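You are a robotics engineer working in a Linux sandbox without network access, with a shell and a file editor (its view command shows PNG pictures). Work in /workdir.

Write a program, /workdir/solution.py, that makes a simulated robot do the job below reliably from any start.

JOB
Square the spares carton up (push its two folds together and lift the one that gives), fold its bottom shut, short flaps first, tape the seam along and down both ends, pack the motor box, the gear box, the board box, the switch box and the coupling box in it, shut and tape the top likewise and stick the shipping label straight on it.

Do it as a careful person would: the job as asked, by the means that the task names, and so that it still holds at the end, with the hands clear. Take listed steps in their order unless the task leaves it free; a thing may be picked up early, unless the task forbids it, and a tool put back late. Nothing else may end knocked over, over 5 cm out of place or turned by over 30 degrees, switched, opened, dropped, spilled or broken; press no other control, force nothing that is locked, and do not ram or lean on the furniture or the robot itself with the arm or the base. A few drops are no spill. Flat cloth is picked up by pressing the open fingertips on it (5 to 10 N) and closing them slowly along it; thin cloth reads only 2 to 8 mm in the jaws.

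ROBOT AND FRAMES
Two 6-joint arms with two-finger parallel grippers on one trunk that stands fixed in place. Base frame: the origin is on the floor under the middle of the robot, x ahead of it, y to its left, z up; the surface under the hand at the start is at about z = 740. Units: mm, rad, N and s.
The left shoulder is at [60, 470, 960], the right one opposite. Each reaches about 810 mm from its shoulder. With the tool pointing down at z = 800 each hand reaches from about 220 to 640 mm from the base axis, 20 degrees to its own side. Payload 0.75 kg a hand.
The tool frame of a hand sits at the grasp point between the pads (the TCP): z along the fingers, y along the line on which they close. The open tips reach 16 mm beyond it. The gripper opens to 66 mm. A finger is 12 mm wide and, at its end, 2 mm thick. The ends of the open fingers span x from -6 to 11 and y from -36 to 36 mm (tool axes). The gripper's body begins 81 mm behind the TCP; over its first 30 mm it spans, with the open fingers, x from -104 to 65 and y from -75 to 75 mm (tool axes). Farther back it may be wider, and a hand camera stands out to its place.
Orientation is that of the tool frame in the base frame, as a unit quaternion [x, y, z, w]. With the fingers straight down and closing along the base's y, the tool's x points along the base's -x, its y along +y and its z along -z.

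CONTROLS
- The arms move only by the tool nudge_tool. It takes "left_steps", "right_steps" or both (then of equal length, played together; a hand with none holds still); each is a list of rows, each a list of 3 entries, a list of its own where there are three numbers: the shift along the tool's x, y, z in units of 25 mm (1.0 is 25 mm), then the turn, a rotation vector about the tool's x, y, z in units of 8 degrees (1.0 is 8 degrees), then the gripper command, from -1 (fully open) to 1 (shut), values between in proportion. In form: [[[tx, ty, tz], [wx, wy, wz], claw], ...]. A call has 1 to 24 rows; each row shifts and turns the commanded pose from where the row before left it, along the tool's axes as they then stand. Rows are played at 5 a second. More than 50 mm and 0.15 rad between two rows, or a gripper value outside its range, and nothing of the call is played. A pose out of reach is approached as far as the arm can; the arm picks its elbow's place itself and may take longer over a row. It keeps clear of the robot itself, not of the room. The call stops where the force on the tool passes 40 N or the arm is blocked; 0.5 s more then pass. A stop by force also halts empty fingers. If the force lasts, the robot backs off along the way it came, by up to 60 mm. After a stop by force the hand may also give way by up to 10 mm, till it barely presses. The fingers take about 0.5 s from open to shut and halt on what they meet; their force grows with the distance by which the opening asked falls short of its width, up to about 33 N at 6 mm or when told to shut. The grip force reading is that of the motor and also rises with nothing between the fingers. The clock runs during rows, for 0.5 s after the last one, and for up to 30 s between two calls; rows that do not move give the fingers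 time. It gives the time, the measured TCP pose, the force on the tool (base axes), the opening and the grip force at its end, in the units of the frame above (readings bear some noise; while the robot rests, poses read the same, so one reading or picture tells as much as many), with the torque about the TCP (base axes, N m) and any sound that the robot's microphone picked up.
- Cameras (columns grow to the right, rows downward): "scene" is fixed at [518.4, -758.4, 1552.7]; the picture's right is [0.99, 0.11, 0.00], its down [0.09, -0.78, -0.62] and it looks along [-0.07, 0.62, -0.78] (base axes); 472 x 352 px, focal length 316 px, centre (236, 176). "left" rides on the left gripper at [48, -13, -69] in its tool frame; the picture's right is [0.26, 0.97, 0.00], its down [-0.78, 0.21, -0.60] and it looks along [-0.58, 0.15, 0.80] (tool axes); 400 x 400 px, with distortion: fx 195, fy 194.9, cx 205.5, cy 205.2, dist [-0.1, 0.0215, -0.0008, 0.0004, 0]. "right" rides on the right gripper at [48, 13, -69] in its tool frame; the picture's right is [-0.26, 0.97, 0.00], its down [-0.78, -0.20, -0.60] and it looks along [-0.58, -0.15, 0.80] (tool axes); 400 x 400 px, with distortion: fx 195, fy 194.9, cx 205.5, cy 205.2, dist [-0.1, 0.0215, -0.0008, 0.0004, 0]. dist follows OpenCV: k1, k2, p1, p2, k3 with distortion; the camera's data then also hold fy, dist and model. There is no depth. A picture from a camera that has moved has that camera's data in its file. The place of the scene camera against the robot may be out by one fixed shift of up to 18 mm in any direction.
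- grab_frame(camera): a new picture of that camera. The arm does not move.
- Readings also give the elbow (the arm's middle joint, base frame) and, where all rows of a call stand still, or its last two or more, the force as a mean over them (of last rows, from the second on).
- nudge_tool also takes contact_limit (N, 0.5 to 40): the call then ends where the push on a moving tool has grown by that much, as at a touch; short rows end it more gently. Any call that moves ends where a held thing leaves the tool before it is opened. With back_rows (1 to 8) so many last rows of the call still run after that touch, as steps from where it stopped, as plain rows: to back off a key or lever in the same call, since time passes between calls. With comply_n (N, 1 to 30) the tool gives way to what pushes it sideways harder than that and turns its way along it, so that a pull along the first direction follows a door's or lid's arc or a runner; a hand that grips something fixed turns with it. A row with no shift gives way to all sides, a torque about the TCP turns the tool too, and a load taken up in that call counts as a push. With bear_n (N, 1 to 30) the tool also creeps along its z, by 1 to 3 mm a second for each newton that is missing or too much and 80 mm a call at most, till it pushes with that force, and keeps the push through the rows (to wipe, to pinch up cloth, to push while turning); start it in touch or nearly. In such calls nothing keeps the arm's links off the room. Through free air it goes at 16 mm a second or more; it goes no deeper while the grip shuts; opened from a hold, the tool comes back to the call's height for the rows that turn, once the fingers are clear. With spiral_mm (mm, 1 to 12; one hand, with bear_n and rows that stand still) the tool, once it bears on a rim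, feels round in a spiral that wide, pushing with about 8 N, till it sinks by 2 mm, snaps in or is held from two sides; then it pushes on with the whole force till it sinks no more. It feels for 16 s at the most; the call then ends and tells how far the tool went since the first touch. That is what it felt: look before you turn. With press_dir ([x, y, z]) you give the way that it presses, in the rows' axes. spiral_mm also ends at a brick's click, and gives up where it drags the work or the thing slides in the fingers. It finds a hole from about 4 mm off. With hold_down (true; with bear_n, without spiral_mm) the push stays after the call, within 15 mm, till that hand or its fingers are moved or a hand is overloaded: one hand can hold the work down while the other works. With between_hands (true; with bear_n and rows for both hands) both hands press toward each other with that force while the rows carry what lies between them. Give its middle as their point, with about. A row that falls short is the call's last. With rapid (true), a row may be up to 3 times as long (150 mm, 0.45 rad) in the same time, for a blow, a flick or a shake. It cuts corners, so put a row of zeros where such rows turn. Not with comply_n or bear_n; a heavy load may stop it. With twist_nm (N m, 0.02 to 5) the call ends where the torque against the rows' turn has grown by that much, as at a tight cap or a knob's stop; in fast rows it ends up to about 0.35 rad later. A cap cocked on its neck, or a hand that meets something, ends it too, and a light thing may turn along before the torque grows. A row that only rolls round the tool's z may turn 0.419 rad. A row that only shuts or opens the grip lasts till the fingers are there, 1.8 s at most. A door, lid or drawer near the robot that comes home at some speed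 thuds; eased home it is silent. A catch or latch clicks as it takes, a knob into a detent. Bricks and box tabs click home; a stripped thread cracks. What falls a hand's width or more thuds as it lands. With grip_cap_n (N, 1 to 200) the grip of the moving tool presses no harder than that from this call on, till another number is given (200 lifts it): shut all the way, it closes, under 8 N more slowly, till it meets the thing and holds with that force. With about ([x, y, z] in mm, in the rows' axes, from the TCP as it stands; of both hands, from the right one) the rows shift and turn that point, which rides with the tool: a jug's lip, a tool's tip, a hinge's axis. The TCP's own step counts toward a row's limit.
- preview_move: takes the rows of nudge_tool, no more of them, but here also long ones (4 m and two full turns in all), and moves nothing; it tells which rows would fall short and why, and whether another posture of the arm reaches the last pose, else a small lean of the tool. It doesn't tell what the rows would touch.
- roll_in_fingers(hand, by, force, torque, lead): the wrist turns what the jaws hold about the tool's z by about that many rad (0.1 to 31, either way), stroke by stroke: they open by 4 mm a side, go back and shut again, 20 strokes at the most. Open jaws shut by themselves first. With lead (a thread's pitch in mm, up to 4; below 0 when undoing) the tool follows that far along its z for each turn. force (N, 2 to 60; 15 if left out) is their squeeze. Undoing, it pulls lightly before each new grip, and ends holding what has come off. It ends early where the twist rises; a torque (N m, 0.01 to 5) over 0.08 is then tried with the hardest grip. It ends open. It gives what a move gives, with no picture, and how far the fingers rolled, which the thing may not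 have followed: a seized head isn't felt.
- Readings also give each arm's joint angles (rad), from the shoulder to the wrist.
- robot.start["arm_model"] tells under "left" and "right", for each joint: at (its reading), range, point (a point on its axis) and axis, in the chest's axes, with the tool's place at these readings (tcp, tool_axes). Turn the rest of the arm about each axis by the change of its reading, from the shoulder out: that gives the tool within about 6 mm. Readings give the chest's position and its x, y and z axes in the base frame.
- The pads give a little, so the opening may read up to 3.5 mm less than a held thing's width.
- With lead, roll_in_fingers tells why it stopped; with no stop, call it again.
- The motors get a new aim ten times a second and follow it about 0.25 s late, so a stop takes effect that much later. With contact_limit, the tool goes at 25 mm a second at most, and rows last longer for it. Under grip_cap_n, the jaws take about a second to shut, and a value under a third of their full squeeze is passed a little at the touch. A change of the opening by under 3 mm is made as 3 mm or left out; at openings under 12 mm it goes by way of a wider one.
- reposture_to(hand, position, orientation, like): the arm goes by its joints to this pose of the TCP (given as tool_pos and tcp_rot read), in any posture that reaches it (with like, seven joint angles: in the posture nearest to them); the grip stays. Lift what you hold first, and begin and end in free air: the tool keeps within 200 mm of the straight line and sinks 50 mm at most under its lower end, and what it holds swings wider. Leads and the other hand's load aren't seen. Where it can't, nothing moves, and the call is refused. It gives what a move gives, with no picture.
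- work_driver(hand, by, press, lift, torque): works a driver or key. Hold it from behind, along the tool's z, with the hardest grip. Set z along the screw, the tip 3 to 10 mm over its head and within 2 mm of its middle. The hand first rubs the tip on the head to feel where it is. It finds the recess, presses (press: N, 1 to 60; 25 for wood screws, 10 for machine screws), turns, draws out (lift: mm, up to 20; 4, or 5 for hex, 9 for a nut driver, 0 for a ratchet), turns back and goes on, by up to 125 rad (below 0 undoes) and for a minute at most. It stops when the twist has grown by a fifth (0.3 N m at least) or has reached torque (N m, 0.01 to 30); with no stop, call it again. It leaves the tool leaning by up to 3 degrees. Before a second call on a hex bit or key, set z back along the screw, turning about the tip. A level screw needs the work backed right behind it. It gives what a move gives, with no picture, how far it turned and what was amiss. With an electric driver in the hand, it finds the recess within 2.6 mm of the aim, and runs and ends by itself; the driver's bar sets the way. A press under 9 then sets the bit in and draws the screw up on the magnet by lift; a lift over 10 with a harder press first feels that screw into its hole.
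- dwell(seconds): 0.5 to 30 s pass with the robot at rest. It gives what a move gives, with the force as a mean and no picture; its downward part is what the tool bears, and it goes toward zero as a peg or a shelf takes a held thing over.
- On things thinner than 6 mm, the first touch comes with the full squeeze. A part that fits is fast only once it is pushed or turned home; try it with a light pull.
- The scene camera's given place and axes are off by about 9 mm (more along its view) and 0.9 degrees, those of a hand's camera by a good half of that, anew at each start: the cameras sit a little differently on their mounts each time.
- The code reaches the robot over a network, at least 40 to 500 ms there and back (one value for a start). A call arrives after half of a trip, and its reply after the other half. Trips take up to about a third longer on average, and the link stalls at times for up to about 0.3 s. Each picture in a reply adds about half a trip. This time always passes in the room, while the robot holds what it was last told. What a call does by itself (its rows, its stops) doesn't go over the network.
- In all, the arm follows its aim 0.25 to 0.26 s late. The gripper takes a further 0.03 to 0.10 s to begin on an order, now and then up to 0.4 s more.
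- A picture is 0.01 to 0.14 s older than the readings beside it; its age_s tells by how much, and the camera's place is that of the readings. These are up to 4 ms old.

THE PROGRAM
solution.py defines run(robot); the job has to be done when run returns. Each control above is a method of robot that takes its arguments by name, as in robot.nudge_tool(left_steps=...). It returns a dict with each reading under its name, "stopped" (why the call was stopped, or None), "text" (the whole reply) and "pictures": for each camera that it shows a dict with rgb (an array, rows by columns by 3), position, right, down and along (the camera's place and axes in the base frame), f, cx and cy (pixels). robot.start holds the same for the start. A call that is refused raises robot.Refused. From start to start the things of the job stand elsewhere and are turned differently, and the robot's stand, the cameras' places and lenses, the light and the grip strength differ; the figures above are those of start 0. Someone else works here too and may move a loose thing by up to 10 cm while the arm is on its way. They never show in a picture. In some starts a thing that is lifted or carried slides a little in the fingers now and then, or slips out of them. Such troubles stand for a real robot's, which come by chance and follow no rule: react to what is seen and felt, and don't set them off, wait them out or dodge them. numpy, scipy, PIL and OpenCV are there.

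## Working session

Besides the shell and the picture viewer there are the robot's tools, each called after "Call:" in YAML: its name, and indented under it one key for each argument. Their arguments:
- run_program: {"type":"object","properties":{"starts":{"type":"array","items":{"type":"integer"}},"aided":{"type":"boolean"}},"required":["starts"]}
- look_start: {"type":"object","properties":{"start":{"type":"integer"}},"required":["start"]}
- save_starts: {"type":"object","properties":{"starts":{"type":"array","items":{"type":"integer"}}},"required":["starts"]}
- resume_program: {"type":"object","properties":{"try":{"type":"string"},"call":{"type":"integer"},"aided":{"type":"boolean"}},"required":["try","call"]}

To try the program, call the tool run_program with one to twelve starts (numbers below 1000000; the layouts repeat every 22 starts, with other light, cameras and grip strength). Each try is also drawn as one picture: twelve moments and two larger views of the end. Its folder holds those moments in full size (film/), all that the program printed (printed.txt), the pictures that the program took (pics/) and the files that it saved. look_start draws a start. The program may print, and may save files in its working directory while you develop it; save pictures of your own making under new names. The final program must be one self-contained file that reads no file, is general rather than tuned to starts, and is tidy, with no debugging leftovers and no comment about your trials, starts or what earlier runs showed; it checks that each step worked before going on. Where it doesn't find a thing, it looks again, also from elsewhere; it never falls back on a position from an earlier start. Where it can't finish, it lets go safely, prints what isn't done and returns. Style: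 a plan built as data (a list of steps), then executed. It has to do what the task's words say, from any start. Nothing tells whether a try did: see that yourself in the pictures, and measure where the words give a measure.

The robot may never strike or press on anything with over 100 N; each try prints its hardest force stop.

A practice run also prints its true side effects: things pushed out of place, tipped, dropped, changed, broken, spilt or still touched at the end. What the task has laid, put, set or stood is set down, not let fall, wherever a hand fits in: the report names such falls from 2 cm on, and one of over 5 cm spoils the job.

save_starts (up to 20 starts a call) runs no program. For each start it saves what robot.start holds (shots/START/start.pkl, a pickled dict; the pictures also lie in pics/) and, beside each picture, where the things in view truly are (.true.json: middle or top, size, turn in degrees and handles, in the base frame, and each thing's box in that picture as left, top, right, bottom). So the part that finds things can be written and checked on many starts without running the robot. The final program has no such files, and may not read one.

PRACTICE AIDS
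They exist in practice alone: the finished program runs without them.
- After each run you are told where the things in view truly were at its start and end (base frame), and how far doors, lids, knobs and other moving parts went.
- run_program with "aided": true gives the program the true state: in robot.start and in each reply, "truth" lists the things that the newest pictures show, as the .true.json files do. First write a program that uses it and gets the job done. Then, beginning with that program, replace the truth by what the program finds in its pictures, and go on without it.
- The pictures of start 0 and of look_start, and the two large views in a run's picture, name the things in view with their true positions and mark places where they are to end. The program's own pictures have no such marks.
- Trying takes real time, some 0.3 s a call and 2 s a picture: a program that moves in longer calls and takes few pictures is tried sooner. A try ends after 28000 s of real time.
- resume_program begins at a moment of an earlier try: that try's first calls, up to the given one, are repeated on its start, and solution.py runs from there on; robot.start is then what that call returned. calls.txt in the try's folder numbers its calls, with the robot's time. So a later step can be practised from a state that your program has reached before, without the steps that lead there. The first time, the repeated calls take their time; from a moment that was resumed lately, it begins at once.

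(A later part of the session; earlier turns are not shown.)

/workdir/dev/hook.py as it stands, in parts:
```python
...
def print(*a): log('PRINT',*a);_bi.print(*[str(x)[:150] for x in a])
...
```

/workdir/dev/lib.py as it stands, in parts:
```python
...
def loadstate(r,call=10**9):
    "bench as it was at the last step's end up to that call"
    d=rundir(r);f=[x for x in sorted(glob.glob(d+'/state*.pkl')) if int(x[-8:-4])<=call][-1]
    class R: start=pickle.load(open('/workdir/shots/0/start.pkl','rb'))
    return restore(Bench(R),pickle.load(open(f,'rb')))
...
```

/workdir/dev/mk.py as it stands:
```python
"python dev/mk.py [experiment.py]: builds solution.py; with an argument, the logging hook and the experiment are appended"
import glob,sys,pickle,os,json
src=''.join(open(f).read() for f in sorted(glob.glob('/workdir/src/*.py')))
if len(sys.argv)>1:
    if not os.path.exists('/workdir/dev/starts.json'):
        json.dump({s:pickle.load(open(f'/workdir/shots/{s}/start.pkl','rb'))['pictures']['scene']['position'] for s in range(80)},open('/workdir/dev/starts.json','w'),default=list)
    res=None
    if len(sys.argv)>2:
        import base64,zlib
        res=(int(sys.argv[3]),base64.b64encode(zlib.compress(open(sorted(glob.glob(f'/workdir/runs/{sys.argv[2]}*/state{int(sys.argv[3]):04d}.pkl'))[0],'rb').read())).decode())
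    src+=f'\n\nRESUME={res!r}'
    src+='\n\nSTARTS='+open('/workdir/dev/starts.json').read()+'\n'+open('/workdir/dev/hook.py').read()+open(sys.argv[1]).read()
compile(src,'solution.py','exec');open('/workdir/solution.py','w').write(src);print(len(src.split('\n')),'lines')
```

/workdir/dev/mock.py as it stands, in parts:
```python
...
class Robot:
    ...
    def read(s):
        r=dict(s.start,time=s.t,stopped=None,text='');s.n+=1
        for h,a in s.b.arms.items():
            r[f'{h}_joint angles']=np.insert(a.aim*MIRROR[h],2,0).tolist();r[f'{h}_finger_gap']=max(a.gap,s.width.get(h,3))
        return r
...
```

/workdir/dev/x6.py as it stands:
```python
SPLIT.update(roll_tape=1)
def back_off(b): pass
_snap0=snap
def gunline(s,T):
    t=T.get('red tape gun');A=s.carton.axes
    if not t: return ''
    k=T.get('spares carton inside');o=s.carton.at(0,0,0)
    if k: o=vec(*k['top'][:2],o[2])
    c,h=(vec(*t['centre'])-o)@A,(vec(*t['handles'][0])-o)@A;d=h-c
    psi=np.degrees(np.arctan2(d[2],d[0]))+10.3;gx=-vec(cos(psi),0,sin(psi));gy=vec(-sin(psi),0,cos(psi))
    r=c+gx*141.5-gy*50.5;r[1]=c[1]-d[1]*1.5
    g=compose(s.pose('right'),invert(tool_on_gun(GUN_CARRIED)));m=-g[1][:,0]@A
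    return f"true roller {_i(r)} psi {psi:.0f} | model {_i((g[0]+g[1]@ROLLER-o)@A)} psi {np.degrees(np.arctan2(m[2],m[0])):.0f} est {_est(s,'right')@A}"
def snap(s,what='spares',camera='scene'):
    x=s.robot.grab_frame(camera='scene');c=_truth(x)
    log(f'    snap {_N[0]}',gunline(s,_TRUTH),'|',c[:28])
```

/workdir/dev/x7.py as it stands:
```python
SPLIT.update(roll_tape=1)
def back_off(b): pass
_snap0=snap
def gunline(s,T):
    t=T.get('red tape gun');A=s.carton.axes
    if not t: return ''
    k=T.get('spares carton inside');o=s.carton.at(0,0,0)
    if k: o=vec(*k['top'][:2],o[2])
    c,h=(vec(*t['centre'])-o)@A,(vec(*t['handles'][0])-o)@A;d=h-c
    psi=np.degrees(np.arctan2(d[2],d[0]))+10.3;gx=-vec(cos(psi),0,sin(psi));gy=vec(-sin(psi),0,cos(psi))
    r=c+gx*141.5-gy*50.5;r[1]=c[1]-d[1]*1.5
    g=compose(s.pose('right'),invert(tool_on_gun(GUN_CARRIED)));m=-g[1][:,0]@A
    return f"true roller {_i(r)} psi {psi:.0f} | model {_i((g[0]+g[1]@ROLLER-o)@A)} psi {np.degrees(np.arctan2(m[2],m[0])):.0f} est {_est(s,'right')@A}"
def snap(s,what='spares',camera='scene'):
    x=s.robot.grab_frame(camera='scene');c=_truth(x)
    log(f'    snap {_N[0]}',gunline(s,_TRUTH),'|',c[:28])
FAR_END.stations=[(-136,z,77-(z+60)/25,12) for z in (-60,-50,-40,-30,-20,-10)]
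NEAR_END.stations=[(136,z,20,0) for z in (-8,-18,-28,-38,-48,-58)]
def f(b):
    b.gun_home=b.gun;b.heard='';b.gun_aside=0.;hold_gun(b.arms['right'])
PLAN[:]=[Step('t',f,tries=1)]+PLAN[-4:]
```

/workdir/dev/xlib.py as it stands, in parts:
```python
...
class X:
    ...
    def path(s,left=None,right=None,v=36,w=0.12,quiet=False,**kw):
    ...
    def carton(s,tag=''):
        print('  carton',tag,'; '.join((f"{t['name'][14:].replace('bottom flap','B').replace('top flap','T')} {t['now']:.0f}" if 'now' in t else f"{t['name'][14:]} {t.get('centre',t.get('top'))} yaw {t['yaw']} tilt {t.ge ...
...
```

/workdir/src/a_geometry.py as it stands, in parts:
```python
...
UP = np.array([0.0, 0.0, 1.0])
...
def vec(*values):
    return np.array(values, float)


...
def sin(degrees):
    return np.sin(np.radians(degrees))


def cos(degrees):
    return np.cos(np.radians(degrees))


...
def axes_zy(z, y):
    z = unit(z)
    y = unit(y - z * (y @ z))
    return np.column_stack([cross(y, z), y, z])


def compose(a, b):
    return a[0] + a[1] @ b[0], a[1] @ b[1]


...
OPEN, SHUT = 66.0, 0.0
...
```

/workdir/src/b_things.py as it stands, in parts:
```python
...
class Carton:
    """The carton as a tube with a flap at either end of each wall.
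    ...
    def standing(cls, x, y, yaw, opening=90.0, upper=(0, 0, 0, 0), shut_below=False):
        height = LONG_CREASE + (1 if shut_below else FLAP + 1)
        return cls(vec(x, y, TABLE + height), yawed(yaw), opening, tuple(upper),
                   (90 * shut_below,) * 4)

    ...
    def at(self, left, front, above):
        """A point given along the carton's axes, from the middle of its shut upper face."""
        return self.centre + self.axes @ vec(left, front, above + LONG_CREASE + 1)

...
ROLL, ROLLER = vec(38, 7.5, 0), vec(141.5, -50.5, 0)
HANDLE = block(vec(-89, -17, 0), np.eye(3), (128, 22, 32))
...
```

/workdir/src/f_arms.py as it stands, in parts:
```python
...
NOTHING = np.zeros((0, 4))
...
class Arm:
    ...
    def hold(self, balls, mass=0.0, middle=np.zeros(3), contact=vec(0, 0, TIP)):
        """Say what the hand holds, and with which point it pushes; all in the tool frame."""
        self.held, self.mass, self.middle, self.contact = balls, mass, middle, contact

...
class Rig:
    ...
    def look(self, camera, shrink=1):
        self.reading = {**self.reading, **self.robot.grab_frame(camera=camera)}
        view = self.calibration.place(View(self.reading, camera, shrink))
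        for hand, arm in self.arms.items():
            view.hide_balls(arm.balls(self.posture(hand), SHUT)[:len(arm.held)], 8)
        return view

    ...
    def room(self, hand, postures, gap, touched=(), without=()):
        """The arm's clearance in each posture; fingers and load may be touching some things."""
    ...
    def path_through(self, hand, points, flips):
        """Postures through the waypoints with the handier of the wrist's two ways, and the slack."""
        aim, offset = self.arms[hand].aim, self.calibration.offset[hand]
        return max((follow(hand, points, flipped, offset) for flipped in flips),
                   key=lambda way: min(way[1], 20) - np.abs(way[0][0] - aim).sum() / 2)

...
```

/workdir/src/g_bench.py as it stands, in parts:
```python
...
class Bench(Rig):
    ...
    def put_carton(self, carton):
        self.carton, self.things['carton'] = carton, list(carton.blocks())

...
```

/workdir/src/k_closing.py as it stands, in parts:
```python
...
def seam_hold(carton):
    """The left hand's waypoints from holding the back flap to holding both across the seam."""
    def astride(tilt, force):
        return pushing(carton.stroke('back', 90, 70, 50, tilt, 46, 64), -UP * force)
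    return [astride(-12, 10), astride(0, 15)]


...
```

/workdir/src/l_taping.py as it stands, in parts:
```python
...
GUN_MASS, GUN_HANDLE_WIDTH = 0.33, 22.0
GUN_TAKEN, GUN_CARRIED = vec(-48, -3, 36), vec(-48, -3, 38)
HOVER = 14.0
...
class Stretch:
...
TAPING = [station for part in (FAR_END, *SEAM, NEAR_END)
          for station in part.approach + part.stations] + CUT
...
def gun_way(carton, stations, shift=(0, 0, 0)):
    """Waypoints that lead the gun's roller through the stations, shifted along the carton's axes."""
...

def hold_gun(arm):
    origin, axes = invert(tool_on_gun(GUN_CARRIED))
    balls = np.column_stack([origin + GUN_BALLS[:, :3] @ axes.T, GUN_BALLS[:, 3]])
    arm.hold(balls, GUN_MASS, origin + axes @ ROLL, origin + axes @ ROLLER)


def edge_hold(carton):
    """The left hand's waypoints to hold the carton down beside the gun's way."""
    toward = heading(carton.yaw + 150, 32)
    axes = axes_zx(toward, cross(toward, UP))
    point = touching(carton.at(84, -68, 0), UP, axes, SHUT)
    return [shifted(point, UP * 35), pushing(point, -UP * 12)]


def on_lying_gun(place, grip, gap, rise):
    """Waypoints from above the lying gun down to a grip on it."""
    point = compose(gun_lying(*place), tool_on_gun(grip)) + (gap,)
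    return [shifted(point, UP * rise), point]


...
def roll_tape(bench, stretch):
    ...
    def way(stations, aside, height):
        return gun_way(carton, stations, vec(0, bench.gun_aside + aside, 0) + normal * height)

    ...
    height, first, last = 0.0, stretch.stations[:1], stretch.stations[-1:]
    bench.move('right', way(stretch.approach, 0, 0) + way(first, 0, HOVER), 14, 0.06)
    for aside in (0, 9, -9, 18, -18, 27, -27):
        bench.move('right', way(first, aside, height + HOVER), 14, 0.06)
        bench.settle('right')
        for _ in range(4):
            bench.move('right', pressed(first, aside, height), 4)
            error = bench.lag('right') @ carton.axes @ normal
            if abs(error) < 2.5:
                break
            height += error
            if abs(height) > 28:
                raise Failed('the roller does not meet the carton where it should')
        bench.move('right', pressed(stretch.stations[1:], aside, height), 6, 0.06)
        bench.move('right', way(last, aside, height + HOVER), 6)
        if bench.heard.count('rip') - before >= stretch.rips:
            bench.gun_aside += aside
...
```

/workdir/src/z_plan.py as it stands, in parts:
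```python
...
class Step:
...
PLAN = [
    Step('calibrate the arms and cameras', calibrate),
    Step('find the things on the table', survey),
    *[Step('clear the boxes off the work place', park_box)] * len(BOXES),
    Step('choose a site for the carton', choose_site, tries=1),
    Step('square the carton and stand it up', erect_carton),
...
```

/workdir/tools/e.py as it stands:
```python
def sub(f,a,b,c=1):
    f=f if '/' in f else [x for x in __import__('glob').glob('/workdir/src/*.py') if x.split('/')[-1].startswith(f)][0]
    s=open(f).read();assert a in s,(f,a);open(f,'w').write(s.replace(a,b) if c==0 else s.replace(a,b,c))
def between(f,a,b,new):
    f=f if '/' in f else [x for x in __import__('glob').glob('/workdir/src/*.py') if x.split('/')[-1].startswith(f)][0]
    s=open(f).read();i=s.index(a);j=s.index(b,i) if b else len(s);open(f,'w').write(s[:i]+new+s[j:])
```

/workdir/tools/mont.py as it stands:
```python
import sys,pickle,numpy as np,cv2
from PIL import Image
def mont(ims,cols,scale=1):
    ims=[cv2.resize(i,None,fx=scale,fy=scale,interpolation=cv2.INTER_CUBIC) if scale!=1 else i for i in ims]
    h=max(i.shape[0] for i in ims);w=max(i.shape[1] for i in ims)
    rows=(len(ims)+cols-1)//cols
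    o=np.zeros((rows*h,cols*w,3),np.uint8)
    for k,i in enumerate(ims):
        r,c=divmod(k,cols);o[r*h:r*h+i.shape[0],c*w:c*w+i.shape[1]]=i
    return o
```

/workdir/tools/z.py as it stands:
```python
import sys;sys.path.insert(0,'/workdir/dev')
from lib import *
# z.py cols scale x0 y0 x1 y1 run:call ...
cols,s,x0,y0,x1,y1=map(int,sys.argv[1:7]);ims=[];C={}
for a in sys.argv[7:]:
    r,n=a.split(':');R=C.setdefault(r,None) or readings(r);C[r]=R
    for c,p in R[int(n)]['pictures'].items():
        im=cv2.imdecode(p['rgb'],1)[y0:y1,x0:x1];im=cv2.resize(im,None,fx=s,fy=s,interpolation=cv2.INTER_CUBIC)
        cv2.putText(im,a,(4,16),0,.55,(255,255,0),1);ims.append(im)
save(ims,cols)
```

View /workdir/v/a.png

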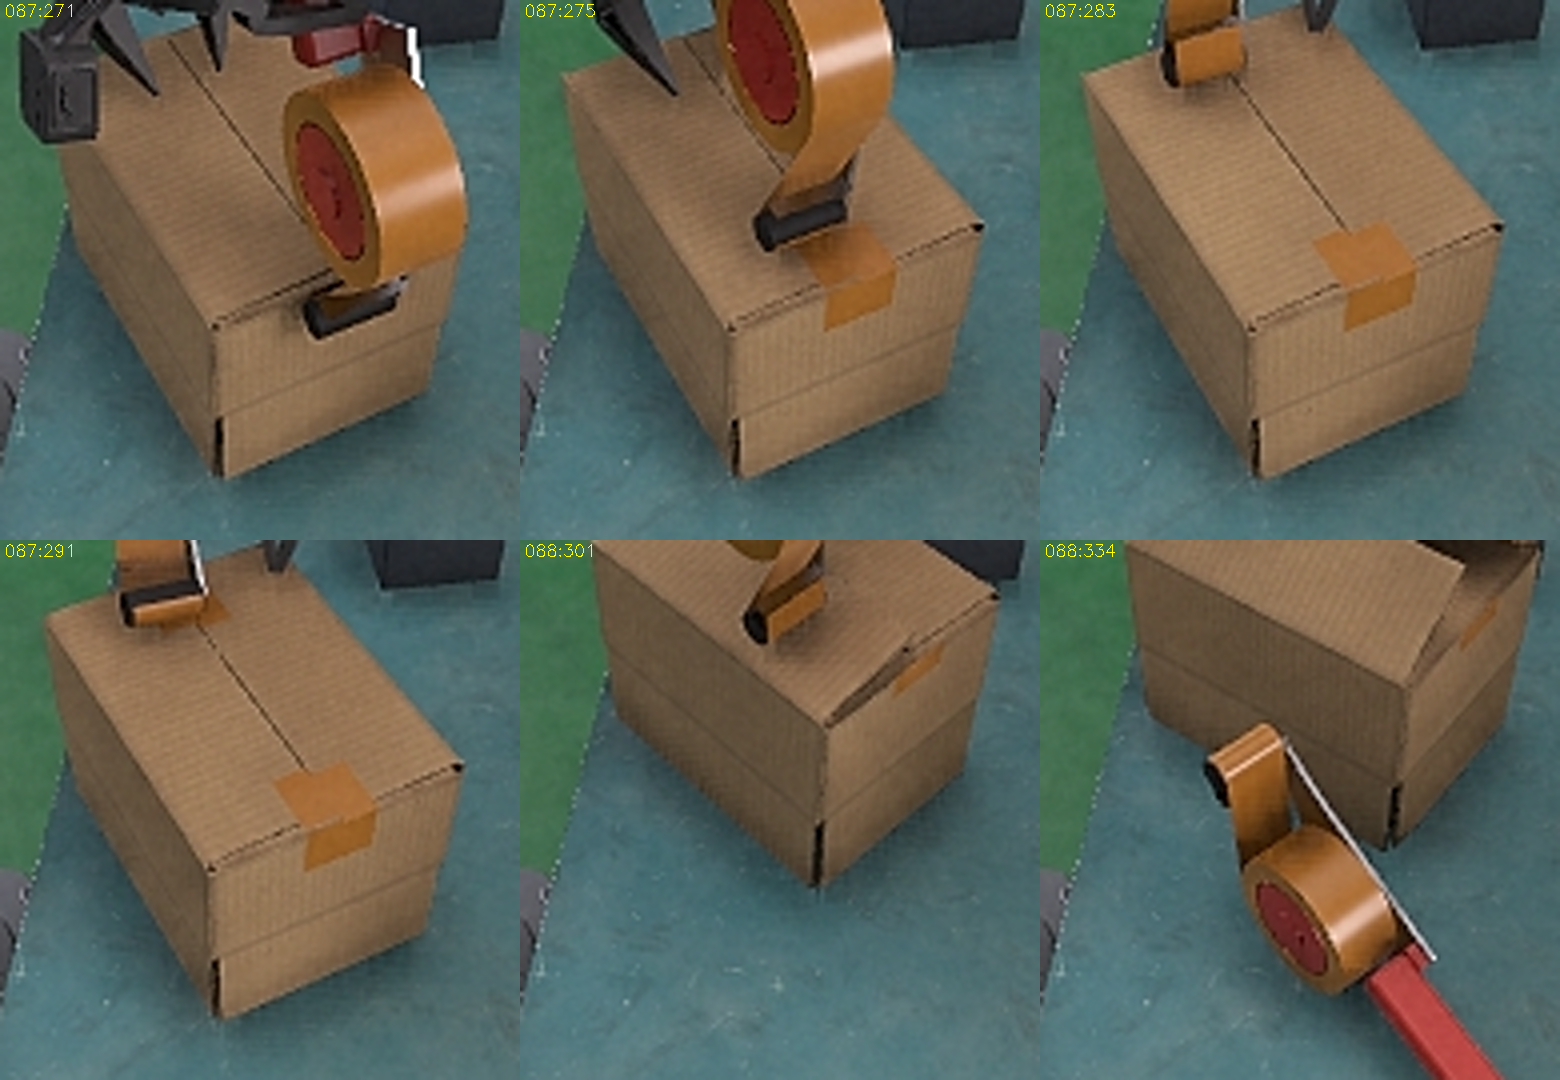

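```bash
cd /workdir && grep -n "LOWEST\|HIGHEST" src/a_geometry.py | head -4; cat > /tmp/t31.py <<'E'
import sys;sys.path.insert(0,'/workdir/dev')
from lib import *
b=loadstate('085_start0');c=b.carton
A=b.arms['right'];L=b.arms['left'];hold_gun(A);b.things['gun']=[]
ST=[s[:3]+(0,) for s in TAPING]
print(c.centre,c.yaw)
for c in (c,Carton.standing(*c.centre[:2],c.yaw,shut_below=True)):
  b.put_carton(c);W=gun_way(c,ST)
  for st,w in list(zip(ST,W))[::2]:
    L.aim=b.path_through('left',edge_hold(c) if st[0]>-50 else seam_hold(c),(False,))[0][-1];L.gap=0 if st[0]>-50 else 46
    out=''
    for f in (True,False):
      qq,s=b.path_through('right',[w],(f,));out+=' | slack %.0f'%s+' %s'%qq[0].round(2).tolist()
    print(st,out)
for f in (True,False): print(b.path_through('right',on_lying_gun(b.gun,GUN_TAKEN,OPEN,90),(f,)))
E
python /tmp/t31.py
```

```text
178:LOWEST = vec(-3.054, -1.815, 0.035, -3.054, -1.833, -3.054)
179:HIGHEST = vec(3.054, 1.222, 3.107, 3.054, 2.199, 3.054)
235:    spare = min((read - LOWEST).min() - 0.03, (HIGHEST - read).min() - 0.03,
[ 460.9 -202.   877.5] 124.99884417883737
(-170, 62, 64, 0)  | slack 3 [0.39, -0.08, 1.57, 2.99, -0.67, -0.38] | slack 56 [0.39, -0.08, 1.57, -0.15, 0.67, 2.76]
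(-136, -52, 77, 0)  | slack 38 [0.29, -0.02, 1.83, -2.85, -0.42, -0.64] | slack 64 [0.29, -0.02, 1.83, 0.29, 0.42, 2.5]
(-150, 30, 72, 0)  | slack -7 [0.33, -0.06, 1.62, -3.08, -0.64, -0.47] | slack 74 [0.33, -0.06, 1.62, 0.06, 0.64, 2.67]
(-50, 12, 70, 0)  | slack 60 [0.66, -0.1, 1.74, 2.71, -0.62, 0.11] | slack -5 [0.66, -0.1, 1.74, -0.44, 0.62, -3.03]
(10, 12, 68, 0)  | slack 109 [0.87, -0.07, 1.71, 2.46, -0.74, 0.4] | slack 52 [0.87, -0.07, 1.71, -0.68, 0.74, -2.75]
(70, 12, 66, 0)  | slack 138 [1.06, 0.01, 1.62, 2.32, -0.88, 0.57] | slack 88 [1.06, 0.01, 1.62, -0.82, 0.88, -2.57]
(116, 12, 64, 0)  | slack 121 [1.19, 0.1, 1.52, 2.25, -1.0, 0.65] | slack 104 [1.19, 0.1, 1.52, -0.89, 1.0, -2.49]
(136, -8, 20, 0)  | slack 68 [1.5, 0.69, 1.19, 1.76, -1.46, 0.58] | slack 68 [1.5, 0.69, 1.19, -1.38, 1.46, -2.56]
(152, 10, 36, 0)  | slack 67 [1.46, 0.52, 1.19, 1.92, -1.38, 0.59] | slack 67 [1.46, 0.52, 1.19, -1.22, 1.38, -2.55]
(50, 80, 58, 0)  | slack 101 [1.11, 0.05, 1.41, 2.29, -1.08, 0.39] | slack 52 [1.11, 0.05, 1.41, -0.85, 1.08, -2.75]
(-170, 62, 64, 0)  | slack 22 [0.39, -0.06, 1.84, 2.9, -0.39, -0.27] | slack 34 [0.39, -0.06, 1.84, -0.24, 0.39, 2.87]
(-136, -52, 77, 0)  | slack 6 [0.29, 0.09, 2.01, -2.38, -0.17, -1.13] | slack 13 [0.29, 0.09, 2.01, 0.77, 0.17, 2.01]
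(-150, 30, 72, 0)  | slack 2 [0.33, -0.02, 1.87, -3.03, -0.36, -0.52] | slack 51 [0.33, -0.02, 1.87, 0.11, 0.36, 2.62]
(-50, 12, 70, 0)  | slack 49 [0.66, -0.05, 1.97, 2.42, -0.38, 0.44] | slack 56 [0.66, -0.05, 1.97, -0.72, 0.38, -2.71]
(10, 12, 68, 0)  | slack 81 [0.87, -0.01, 1.93, 2.18, -0.54, 0.75] | slack 88 [0.87, -0.01, 1.93, -0.96, 0.54, -2.4]
(70, 12, 66, 0)  | slack 115 [1.06, 0.07, 1.85, 2.09, -0.71, 0.89] | slack 122 [1.06, 0.07, 1.85, -1.05, 0.71, -2.25]
(116, 12, 64, 0)  | slack 141 [1.19, 0.16, 1.74, 2.07, -0.84, 0.94] | slack 148 [1.19, 0.16, 1.74, -1.07, 0.84, -2.2]
(136, -8, 20, 0)  | slack 73 [1.5, 0.83, 1.25, 1.74, -1.43, 0.77] | slack 73 [1.5, 0.83, 1.25, -1.41, 1.43, -2.37]
(152, 10, 36, 0)  | slack 91 [1.46, 0.6, 1.35, 1.87, -1.3, 0.83] | slack 91 [1.46, 0.6, 1.35, -1.27, 1.3, -2.32]
(50, 80, 58, 0)  | slack 153 [1.11, 0.06, 1.68, 2.14, -0.9, 0.67] | slack 106 [1.11, 0.06, 1.68, -1.0, 0.9, -2.47]
(array([[-0.6,  0.3,  2. , -2.2, -0.6,  1.6],
       [-0.6,  0.4,  2. , -2.1, -0.5,  1.4],
       [-0.6,  0.5,  2. , -2. , -0.5,  1.3],
       [-0.6,  0.6,  2. , -1.8, -0.5,  1.1]]), np.float64(63.75806635515383))
(array([[-0.6,  0.3,  2. ,  0.9,  0.6, -1.6],
       [-0.6,  0.4,  2. ,  1. ,  0.5, -1.7],
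       [-0.6,  0.5,  2. ,  1.2,  0.5, -1.8],
       [-0.6,  0.6,  2. ,  1.3,  0.5, -2. ]]), np.float64(70.7667361018202))
```

```bash
cd /workdir && sed -n 172,301p src/a_geometry.py
```

```text
SHOULDER = {'left': vec(60, 470, 960), 'right': vec(60, -470, 960)}
MIRROR = {'left': vec(-1, 1, 1, -1, 1, -1), 'right': np.ones(6)}
CAMERA = {'left': vec(48, -13, -69), 'right': vec(48, 13, -69)}
UPPER_ARM, FOREARM, HAND_LENGTH, CRANK = 305.9, 300.0, 199.7, 0.1974
REACH = 600.0
LOWEST = vec(-3.054, -1.815, 0.035, -3.054, -1.833, -3.054)
HIGHEST = vec(3.054, 1.222, 3.107, 3.054, 2.199, 3.054)
TOOL_IN_WRIST = np.array([[0, 0, 1.0], [0, 1, 0], [-1, 0, 0]])
OPEN, SHUT = 66.0, 0.0
TIP = 16.0
FINGER_SHAPE = vec(-1.6, 8.3, 0, 2, -24.8, 21.4, 6.4, 29.4)
PLATFORM = block(vec(-120, 0, 783), np.eye(3), (600, 1400, 100))


def joints(reading, hand):
    angles = reading[f'{hand}_joint angles']
    return vec(*angles[:2], *angles[3:]) * MIRROR[hand]


def links(hand, q):
    """Tool position and axes, elbow, wrist and joint axes; q may be a stack of postures."""
    q = np.asarray(q, float)
    waist = turn(2, q[..., 0])
    elbow = SHOULDER[hand] + (waist @ turn(1, q[..., 1] + CRANK))[..., 2] * UPPER_ARM
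    forearm = waist @ turn(1, q[..., 1] + q[..., 2] - np.pi / 2)
    wrist = elbow + forearm[..., 0] * FOREARM
    rolled = forearm @ turn(0, q[..., 3])
    axes = rolled @ turn(1, q[..., 4]) @ turn(0, q[..., 5]) @ TOOL_IN_WRIST
    hinges = (waist[..., 2], waist[..., 1], waist[..., 1], forearm[..., 0], rolled[..., 1],
              axes[..., 2])
    return wrist + axes[..., 2] * HAND_LENGTH, axes, elbow, wrist, hinges


def forward(hand, q):
    return links(hand, q)[:2]


def inverse(hand, pose, flipped):
    """Joint angles for a tool pose, and how far the wrist is from the shoulder."""
    wrist = pose[0] - pose[1][:, 2] * HAND_LENGTH - SHOULDER[hand]
    span = norm(wrist)
    length = np.clip(span, 20, UPPER_ARM + FOREARM - 1e-6)
    slope = np.arctan2(np.hypot(wrist[0], wrist[1]), wrist[2])
    inner = np.arccos((UPPER_ARM ** 2 + length ** 2 - FOREARM ** 2) / (2 * UPPER_ARM * length))
    outer = np.arccos((FOREARM ** 2 + length ** 2 - UPPER_ARM ** 2) / (2 * FOREARM * length))
    waist, shoulder = np.arctan2(wrist[1], wrist[0]), slope - inner - CRANK
    elbow = slope + outer - shoulder
    rest = (turn(2, waist) @ turn(1, shoulder + elbow - np.pi / 2)).T @ pose[1] @ TOOL_IN_WRIST.T
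    side = -1 if flipped else 1
    bend = side * np.arccos(np.clip(rest[0, 0], -1, 1))
    roll = np.arctan2(side * rest[1, 0], -side * rest[2, 0])
    twist = np.arctan2(side * rest[0, 1], side * rest[0, 2])
    return vec(waist, shoulder, elbow, roll, bend, twist), span


def follow(hand, poses, flipped, offset):
    """Postures along straight moves through the poses, and about how many mm they have to spare."""
    fine = [poses[0]] + [p for a, b in zip(poses, poses[1:]) for p in between(a, b, 30, 0.15)]
    path, spans = zip(*(inverse(hand, pose, flipped) for pose in fine))
    path = np.array(path)
    jump = np.abs(np.diff(path, axis=0)).max(initial=0)
    read = path - offset
    spare = min((read - LOWEST).min() - 0.03, (HIGHEST - read).min() - 0.03,
                np.abs(read[:, 4]).min() - 0.12, 0.8 - jump)
    return path, min(spare * 200, REACH - max(spans))


def joint_torques(hand, q, forces):
    """Joint torques (N m) of forces given as (point, force, number of joints that bear it)."""
    _, _, elbow, wrist, hinges = links(hand, q)
    pivots = [SHOULDER[hand]] * 2 + [elbow] + [wrist] * 3
    torque = np.zeros(6)
    for point, force, count in forces:
        for j in range(count):
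            torque[j] += cross(point - pivots[j], force) @ hinges[j] / 1000
    return torque


def hand_balls(hand, gap):
    """The gripper as balls in its tool frame; the first FINGER_BALLS are the fingers."""
    balls = []
    for z, side in itertools.product((13, 4, -6, -18, -32, -46, -62), (-1, 1)):
        share = min(1, (TIP - z) / 64)
        radius = 1 + 10 * share
        spread = (6 + 22 * share if z > -55 else 19) - radius
        balls += [(x + 1, side * (gap / 2 + 6 * share + radius), z, radius + 1)
                  for x in (-spread, 0, spread)]
    balls += [(x, y, -91, 15) for x in (-7, 7) for y in np.linspace(-63, 63, 7)]
    balls += [(-8, 0, -122, 28), (-8, 0, -150, 28), (0, 0, -180, 26), (0, 0, -200, 28),
              (-45, 0, -115, 20), (-62, 0, -110, 21), (-82, 0, -107, 27),
              (30, CAMERA[hand][1], -84, 9), (49, CAMERA[hand][1], -75, 14)]
    return np.array(balls, float)


FINGER_BALLS = 42
FOREARM_BALLS = np.array([(0.12, 36), (0.25, 38), (0.38, 30), (0.5, 26), (0.62, 26), (0.75, 30),
                          (0.88, 36), (1, 40)])
UPPER_ARM_BALLS = np.array([(0.15, 36), (0.3, 36), (0.45, 36), (0.6, 36), (0.75, 36), (0.9, 40)])


def arm_balls(hand, q, on_tool):
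    """The whole arm as balls in the base frame, beginning with the balls on_tool."""
    position, axes, elbow, wrist, _ = (np.asarray(part) for part in links(hand, q))
    centres = [position[..., None, :] + on_tool[:, :3] @ np.swapaxes(axes, -1, -2)]
    for start, end, balls in ((wrist, elbow, FOREARM_BALLS),
                              (elbow, SHOULDER[hand], UPPER_ARM_BALLS)):
        centres.append(start[..., None, :] + balls[:, :1] * (end - start)[..., None, :])
    centres = np.concatenate(centres, axis=-2)
    radii = np.concatenate([on_tool[:, 3], FOREARM_BALLS[:, 1], UPPER_ARM_BALLS[:, 1]])
    radii = np.broadcast_to(radii[:, None], centres.shape[:-1] + (1,))
    return np.concatenate([centres, radii], axis=-1)


def touching(point, normal, axes, gap, across=0.0):
    """Waypoint that sets the fingers' end (across: along the jaws' line) on a face."""
    corner = np.interp(axes[:, 0] @ normal, (-0.2, 0.2), FINGER_SHAPE[1::-1])
    return point - axes @ vec(corner, across, TIP), axes, gap


def pushing(waypoint, force):
    return tuple(waypoint[:3]) + (force,)


def force_of(waypoint):
    return waypoint[3] if len(waypoint) > 3 else np.zeros(3)


def drawn_back(waypoint, distance, gap):
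    return waypoint[0] - waypoint[1][:, 2] * distance, waypoint[1], gap
```

```bash
cd /workdir && python tools/z.py 2 6 170 60 320 220 091:262 091:266 091:271 091:398
```

```text
Traceback (most recent call last):
  File "/workdir/tools/z.py", line 7, in <module>
    for c,p in R[int(n)]['pictures'].items():
               ~^^^^^^^^
KeyError: 398
```

View /workdir/v/a.png

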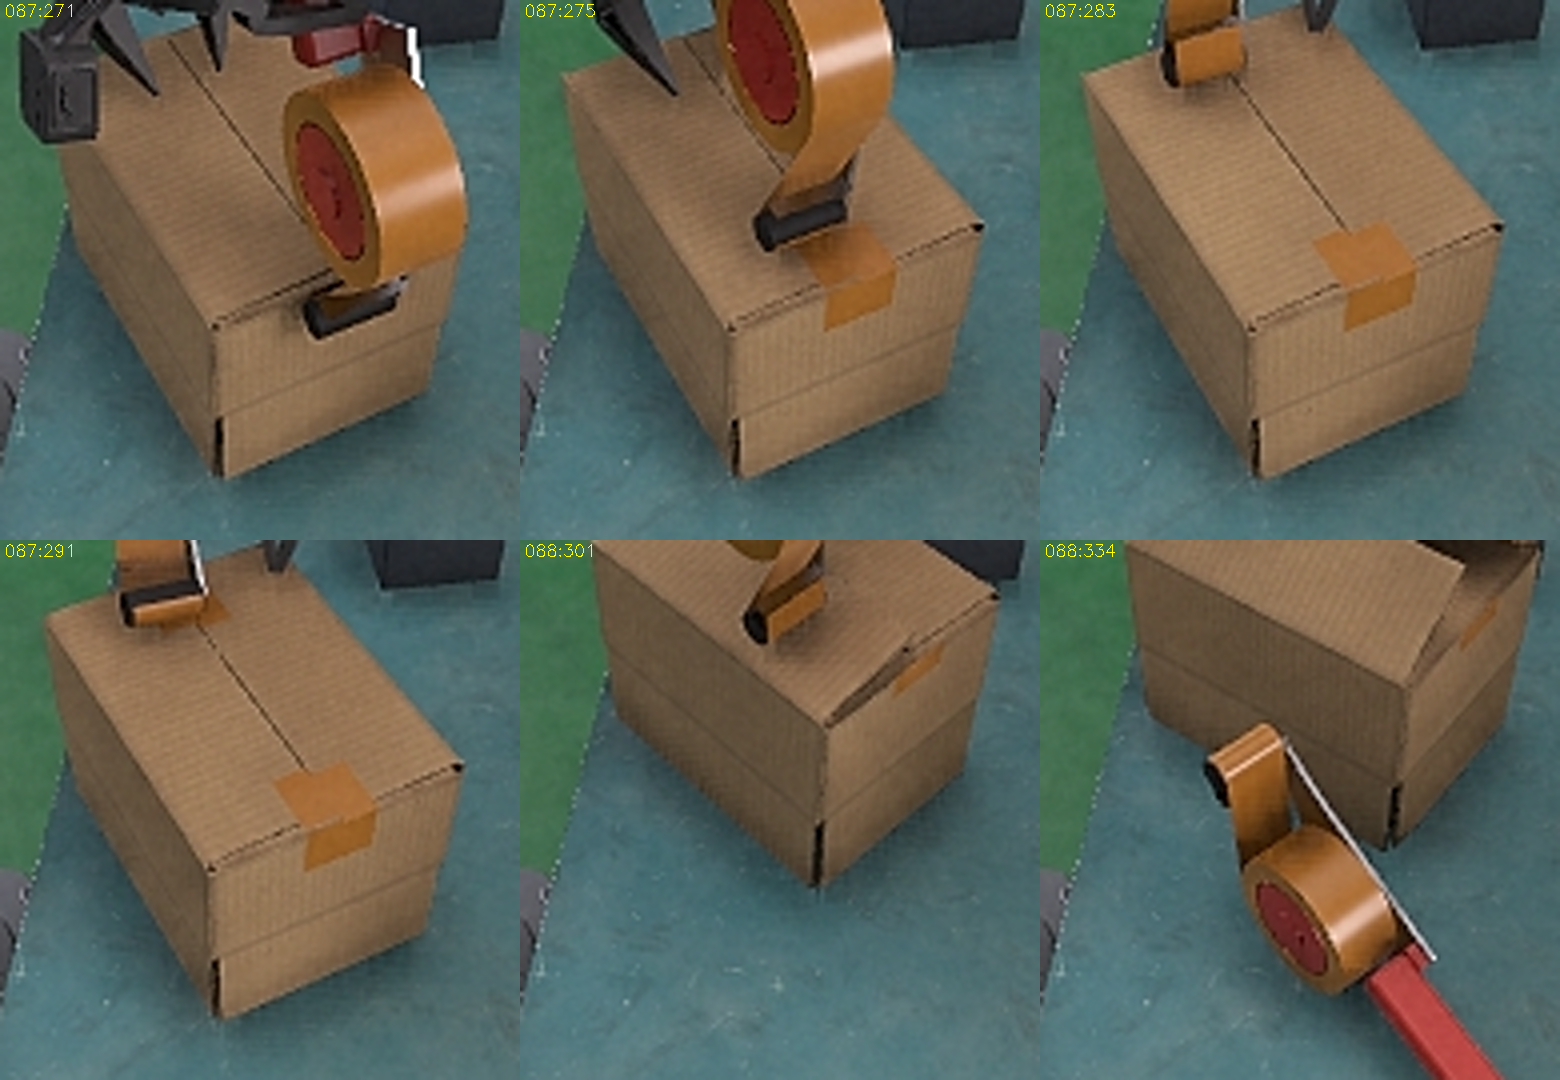

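```bash
cd /workdir && cat > /tmp/ed.py <<'E'
import sys;sys.path.insert(0,'/workdir/tools')
from e import *
s=open('/workdir/src/l_taping.py').read()
a=s.index('GUN_TAKEN, GUN_CARRIED');b=s.index('def hold_gun')
s=s[:a]+'''GUN_TAKEN, GUN_CARRIED = vec(-48, -3, 35), vec(-48, -3, 37)
HOVER = 14.0


@dataclass
class Stretch:
    """A part of the tape's way: the stations in the air before it, and those on the card.

    A station is the roller's middle along the seam and above it, and the gun's slope.
    The roller may be off the card's plane by leeway; the tape is heard to rip as it sticks.
    """
    approach: list
    stations: list
    normal: tuple = (0, 0, 1)
    force: float = 6.0
    leeway: float = 4.0
    rips: int = 2


FAR_END = Stretch([(-170, 62, 70), (-160, -10, 84)], [(-136, -42, 86), (-136, -10, 86)],
                  (-1, 0, 0), 4.8, 12, 1)
SEAM = [Stretch([(-150, 30, 80)], [(-112, 12, 76), (-50, 12, 76)]),
        Stretch([], [(-56, 12, 76), (10, 12, 74)]),
        Stretch([], [(4, 12, 74), (70, 12, 72)]),
        Stretch([], [(64, 12, 72), (116, 12, 70)])]
NEAR_END = Stretch([(150, 22, 44)], [(136, -10, 20), (136, -44, 20)], (1, 0, 0), 4.5, 7, 1)
CUT = [(152, 10, 36), (110, 70, 52), (50, 80, 58)]
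TAPING = [station for part in (FAR_END, *SEAM, NEAR_END)
          for station in part.approach + part.stations] + CUT


def tool_on_gun(grip):
    """The tool's pose in the gun's frame; grip is its x and z there, and its lean."""
    along, up, lean = grip
    return vec(along, HANDLE[0, 1], up), axes_zy(vec(sin(lean), 0, -cos(lean)), vec(0, -1, 0))


def gun_way(carton, stations, shift=(0, 0, 0)):
    """Waypoints that lead the gun's roller through the stations, shifted along the carton's axes."""
    (left, front, _), way = carton.axes.T, []
    for along, above, slope in stations:
        axes = np.column_stack([-left * cos(slope) - UP * sin(slope),
                                UP * cos(slope) - left * sin(slope), front])
        pose = carton.at(*vec(along, 0, above) + shift) - axes @ ROLLER, axes
        way.append(compose(pose, tool_on_gun(GUN_CARRIED)) + (SHUT,))
    return way


'''+s[b:]
s=s.replace('FLIPPED','UPRIGHT').replace('if abs(error) < 2.5:','if abs(error) < stretch.leeway:')
open('/workdir/src/l_taping.py','w').write(s)
E
python /tmp/ed.py; grep -n FLIPPED src/*.py; cat > /tmp/t31.py <<'E'
import sys;sys.path.insert(0,'/workdir/dev')
from lib import *
b=loadstate('085_start0');c=b.carton
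A=b.arms['right'];L=b.arms['left'];hold_gun(A);b.things['gun']=[]
print(c.centre,c.yaw)
for c in (c,Carton.standing(*c.centre[:2],c.yaw,shut_below=True)):
  b.put_carton(c);W=gun_way(c,TAPING)
  for st,w in list(zip(TAPING,W)):
    L.aim=b.path_through('left',edge_hold(c) if st[0]>-50 else seam_hold(c),(False,))[0][-1];L.gap=0 if st[0]>-50 else 46
    qq,s=b.path_through('right',[w],(False,));print(st,'slack %.0f'%s,'arm %.0f'%b.room('right',qq,0,without=list(b.things))[0],'things %.0f'%b.room('right',qq,0,['carton'],['arm'])[0],qq[0].round(2).tolist())
A.hold(NOTHING);print(b.path_through('right',on_lying_gun(b.gun,GUN_TAKEN,OPEN,90),(False,)))
E
python /tmp/t31.py
```

```text
src/f_arms.py:12:UPRIGHT, FLIPPED = (False,), (True,)
[ 460.9 -202.   877.5] 124.99884417883737
(-170, 62, 70) slack 121 arm 180 things 114 [0.3, -0.05, 1.52, 0.08, 0.71, -0.52]
(-160, -10, 84) slack 112 arm 195 things 85 [0.13, 0.03, 1.63, 0.54, 0.66, -0.82]
(-136, -42, 86) slack 94 arm 171 things 94 [0.16, 0.03, 1.74, 0.61, 0.57, -0.87]
(-136, -10, 86) slack 111 arm 181 things 96 [0.16, 0.01, 1.66, 0.53, 0.66, -0.77]
(-150, 30, 80) slack 122 arm 186 things 104 [0.21, -0.02, 1.56, 0.34, 0.71, -0.65]
(-112, 12, 76) slack 95 arm 132 things 117 [0.37, -0.08, 1.7, 0.09, 0.58, -0.41]
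(-50, 12, 76) slack 96 arm 92 things 117 [0.56, -0.11, 1.73, -0.18, 0.58, -0.07]
(-56, 12, 76) slack 96 arm 95 things 117 [0.54, -0.11, 1.73, -0.16, 0.58, -0.11]
(10, 12, 74) slack 111 arm 79 things 117 [0.77, -0.1, 1.72, -0.5, 0.66, 0.28]
(4, 12, 74) slack 109 arm 84 things 117 [0.75, -0.1, 1.73, -0.48, 0.65, 0.25]
(70, 12, 72) slack 136 arm 41 things 117 [0.97, -0.04, 1.66, -0.71, 0.78, 0.53]
(64, 12, 72) slack 133 arm 43 things 117 [0.96, -0.04, 1.67, -0.7, 0.77, 0.51]
(116, 12, 70) slack 132 arm 39 things 117 [1.12, 0.04, 1.58, -0.81, 0.9, 0.65]
(150, 22, 44) slack 77 arm 22 things 112 [1.42, 0.4, 1.25, -1.14, 1.29, 0.62]
(136, -10, 20) slack 71 arm 24 things 106 [1.5, 0.68, 1.22, -1.39, 1.45, 0.6]
(136, -44, 20) slack 76 arm 23 things 91 [1.5, 0.73, 1.25, -1.4, 1.43, 0.68]
(152, 10, 36) slack 71 arm 24 things 110 [1.46, 0.51, 1.21, -1.23, 1.36, 0.61]
(110, 70, 52) slack 82 arm 47 things 115 [1.29, 0.21, 1.29, -1.01, 1.21, 0.5]
(50, 80, 58) slack 105 arm 80 things 117 [1.1, 0.04, 1.43, -0.86, 1.05, 0.41]
(-170, 62, 70) slack 64 arm 180 things 93 [0.3, -0.04, 1.8, 0.13, 0.42, -0.58]
(-160, -10, 84) slack 69 arm 195 things 81 [0.13, 0.1, 1.85, 0.83, 0.45, -1.16]
(-136, -42, 86) slack 55 arm 171 things 49 [0.16, 0.12, 1.93, 1.02, 0.38, -1.32]
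(-136, -10, 86) slack 67 arm 181 things 81 [0.16, 0.08, 1.87, 0.82, 0.44, -1.11]
(-150, 30, 80) slack 70 arm 186 things 93 [0.21, 0.01, 1.81, 0.52, 0.45, -0.86]
(-112, 12, 76) slack 39 arm 132 things 103 [0.37, -0.03, 1.93, 0.17, 0.3, -0.5]
(-50, 12, 76) slack 41 arm 92 things 103 [0.56, -0.06, 1.96, -0.34, 0.31, 0.1]
(-56, 12, 76) slack 40 arm 95 things 103 [0.54, -0.06, 1.96, -0.3, 0.3, 0.04]
(10, 12, 74) slack 64 arm 79 things 103 [0.77, -0.04, 1.95, -0.79, 0.42, 0.61]
(4, 12, 74) slack 62 arm 84 things 103 [0.75, -0.05, 1.96, -0.77, 0.41, 0.58]
(70, 12, 72) slack 97 arm 41 things 103 [0.97, 0.02, 1.89, -0.97, 0.59, 0.86]
(64, 12, 72) slack 95 arm 43 things 103 [0.96, 0.01, 1.9, -0.96, 0.58, 0.84]
(116, 12, 70) slack 125 arm 39 things 103 [1.12, 0.09, 1.8, -1.02, 0.73, 0.95]
(150, 22, 44) slack 108 arm 22 things 111 [1.42, 0.46, 1.45, -1.22, 1.2, 0.87]
(136, -10, 20) slack 74 arm 24 things 39 [1.5, 0.82, 1.28, -1.42, 1.42, 0.79]
(136, -44, 20) slack 61 arm 23 things 6 [1.5, 0.89, 1.27, -1.43, 1.41, 0.85]
(152, 10, 36) slack 95 arm 24 things 101 [1.46, 0.59, 1.37, -1.29, 1.29, 0.84]
(110, 70, 52) slack 128 arm 47 things 115 [1.29, 0.23, 1.55, -1.12, 1.07, 0.77]
(50, 80, 58) slack 156 arm 80 things 117 [1.1, 0.05, 1.7, -1.02, 0.88, 0.69]
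(array([[-0.6,  0.3,  2. ,  0.9,  0.6,  1.6],
       [-0.6,  0.4,  2. ,  1. ,  0.5,  1.5],
       [-0.6,  0.5,  2. ,  1.1,  0.5,  1.4],
       [-0.6,  0.6,  2. ,  1.3,  0.4,  1.2]]), np.float64(69.32623164516917))
```

```bash
cd /workdir && sed -i 's/^UPRIGHT, FLIPPED = (False,), (True,)/UPRIGHT = (False,)/' src/f_arms.py && cat dev/x6.py - > dev/x7.py <<'E'
FAR_END.stations=[(-136,z,86) for z in (-44,-32,-20,-8)]
NEAR_END.stations=[(136,z,20) for z in (-8,-20,-32,-44,-56)]
def f(b):
    b.gun_home=b.gun;b.heard='';b.gun_aside=0.
def g(b):
    b.look('right');b.look('scene')
PLAN[:]=[Step('t',f,tries=1)]+PLAN[-5:-4]+[Step('t',g)]+PLAN[-4:]+[Step('t',g)]
E
python dev/mk.py dev/x7.py 085 249
```

```text
2456 lines
```

Call:
resume_program:
  try: "085_start0"
  call: 249
  aided: true

```text
start 0: the program ran to its end; ended at 586 s after 108 calls; force stops 0; side effects: sc carton back bottom is still touched; sc carton front bottom is still touched; sc gun is still touched; picture: runs/092_start0/film.png
truly, at the start (base frame, mm): spares carton middle [420.0, -255.0, 742.0], turned -71.0 degrees; motor box middle [376.0, -40.0, 763.0], turned -94.0 degrees; spares carton inside top [378.0, -269.0, 828.0], turned -71.0 degrees; gear box middle [441.0, 102.0, 756.0], turned 21.0 degrees; board box middle [501.0, -26.0, 751.0], turned -78.0 degrees; switch box middle [379.0, 196.0, 753.0], turned 48.0 degrees; coupling box middle [593.0, -156.0, 755.0], turned 106.0 degrees; shipping label middle [557.0, 163.0, 815.0], turned -75.0 degrees; spares carton left bottom flap middle [323.0, -251.0, 749.0], turned to 0.0 degrees (shut 90.0, open 0.0); spares carton left wall middle [408.0, -221.0, 749.0], turned to 2.0 degrees (shut 90.0, open 0.0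); spares carton front bottom flap middle [331.0, -286.0, 742.0], turned to 0.0 degrees (shut 90.0, open 0.0); spares carton left top flap middle [493.0, -192.0, 749.0], turned to 0.0 degrees (shut 90.0, open 0.0); spares carton front top flap middle [508.0, -223.0, 742.0], turned to 0.0 degrees (shut 90.0, open 0.0); spares carton back bottom flap middle [388.0, -446.0, 752.0], turned to 0.0 degrees (shut 90.0, open 0.0); spares carton back wall middle [476.0, -415.0, 752.0], turned to 178.0 degrees (shut 90.0, open 0.0); label feeder middle [582.0, 169.0, 777.0], turned -75.0 degrees
truly, at the end (base frame, mm): spares carton middle [384.0, -250.0, 876.0], turned -55.0 degrees; motor box middle [370.0, -794.0, 763.0], turned 134.0 degrees; spares carton inside top [455.0, -200.0, 921.0], turned -55.0 degrees; board box middle [369.0, -915.0, 751.0], turned -145.0 degrees; shipping label middle [557.0, 163.0, 815.0], turned -75.0 degrees; spares carton left bottom flap middle [410.0, -139.0, 923.0], turned to 90.0 degrees (shut 90.0, open 0.0); spares carton front bottom flap middle [419.0, -225.0, 927.0], turned to 90.3 degrees (shut 90.0, open 0.0); red tape gun middle [600.0, -341.0, 1059.0], turned 18.0 degrees; spares carton left wall middle [386.0, -102.0, 876.0], turned to 87.9 degrees (shut 90.0, open 0.0); spares carton back bottom flap middle [494.0, -179.0, 927.0], turned to 90.3 degrees (shut 90.0, open 0.0); spares carton right bottom flap middle [503.0, -265.0, 923.0], turned to 90.0 degrees (shut 90.0, open 0.0); spares carton front top flap middle [385.0, -249.0, 783.0], turned to 1.6 degrees (shut 90.0, open 0.0); spares carton right wall middle [527.0, -301.0, 876.0], turned to 87.9 degrees (shut 90.0, open 0.0); spares carton right top flap middle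 [527.0, -302.0, 786.0], turned to 0.0 degrees (shut 90.0, open 0.0); leaflet middle [848.0, -249.0, 873.0], turned -72.0 degrees; label feeder middle [582.0, 169.0, 777.0], turned -75.0 degrees
truly, parts that move: spares carton left bottom flap turns from 90 (shut) to 0 (open) degrees: 0 at the start, 0 to 90 on the way, 90 at the end; spares carton left wall turns from 90 (shut) to 0 (open) degrees: 2 at the start, 2 to 87.9 on the way, 87.9 at the end; spares carton front bottom flap turns from 90 (shut) to 0 (open) degrees: 0 at the start, 0 to 90.3 on the way, 90.3 at the end; spares carton left top flap turns from 90 (shut) to 0 (open) degrees: 0 at the start, 0 to 0 on the way, 0 at the end; spares carton front top flap turns from 90 (shut) to 0 (open) degrees: 0 at the start, 0 to 1.7 on the way, 1.6 at the end; spares carton back bottom flap turns from 90 (shut) to 0 (open) degrees: 0 at the start, 0 to 90.3 on the way, 90.3 at the end; spares carton back wall turns from 90 (shut) to 0 (open) degrees: 178 at the start, 92.3 to 178 on the way, 92.3 at the end; spares carton right bottom flap turns from 90 (shut) to 0 (open) degrees: 90 at the start, 90 to 90 on the way, 90 at the end
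trouble in "tape the bottom": the tape does not stick
not done: tape the bottom; put the tape gun back; t
```

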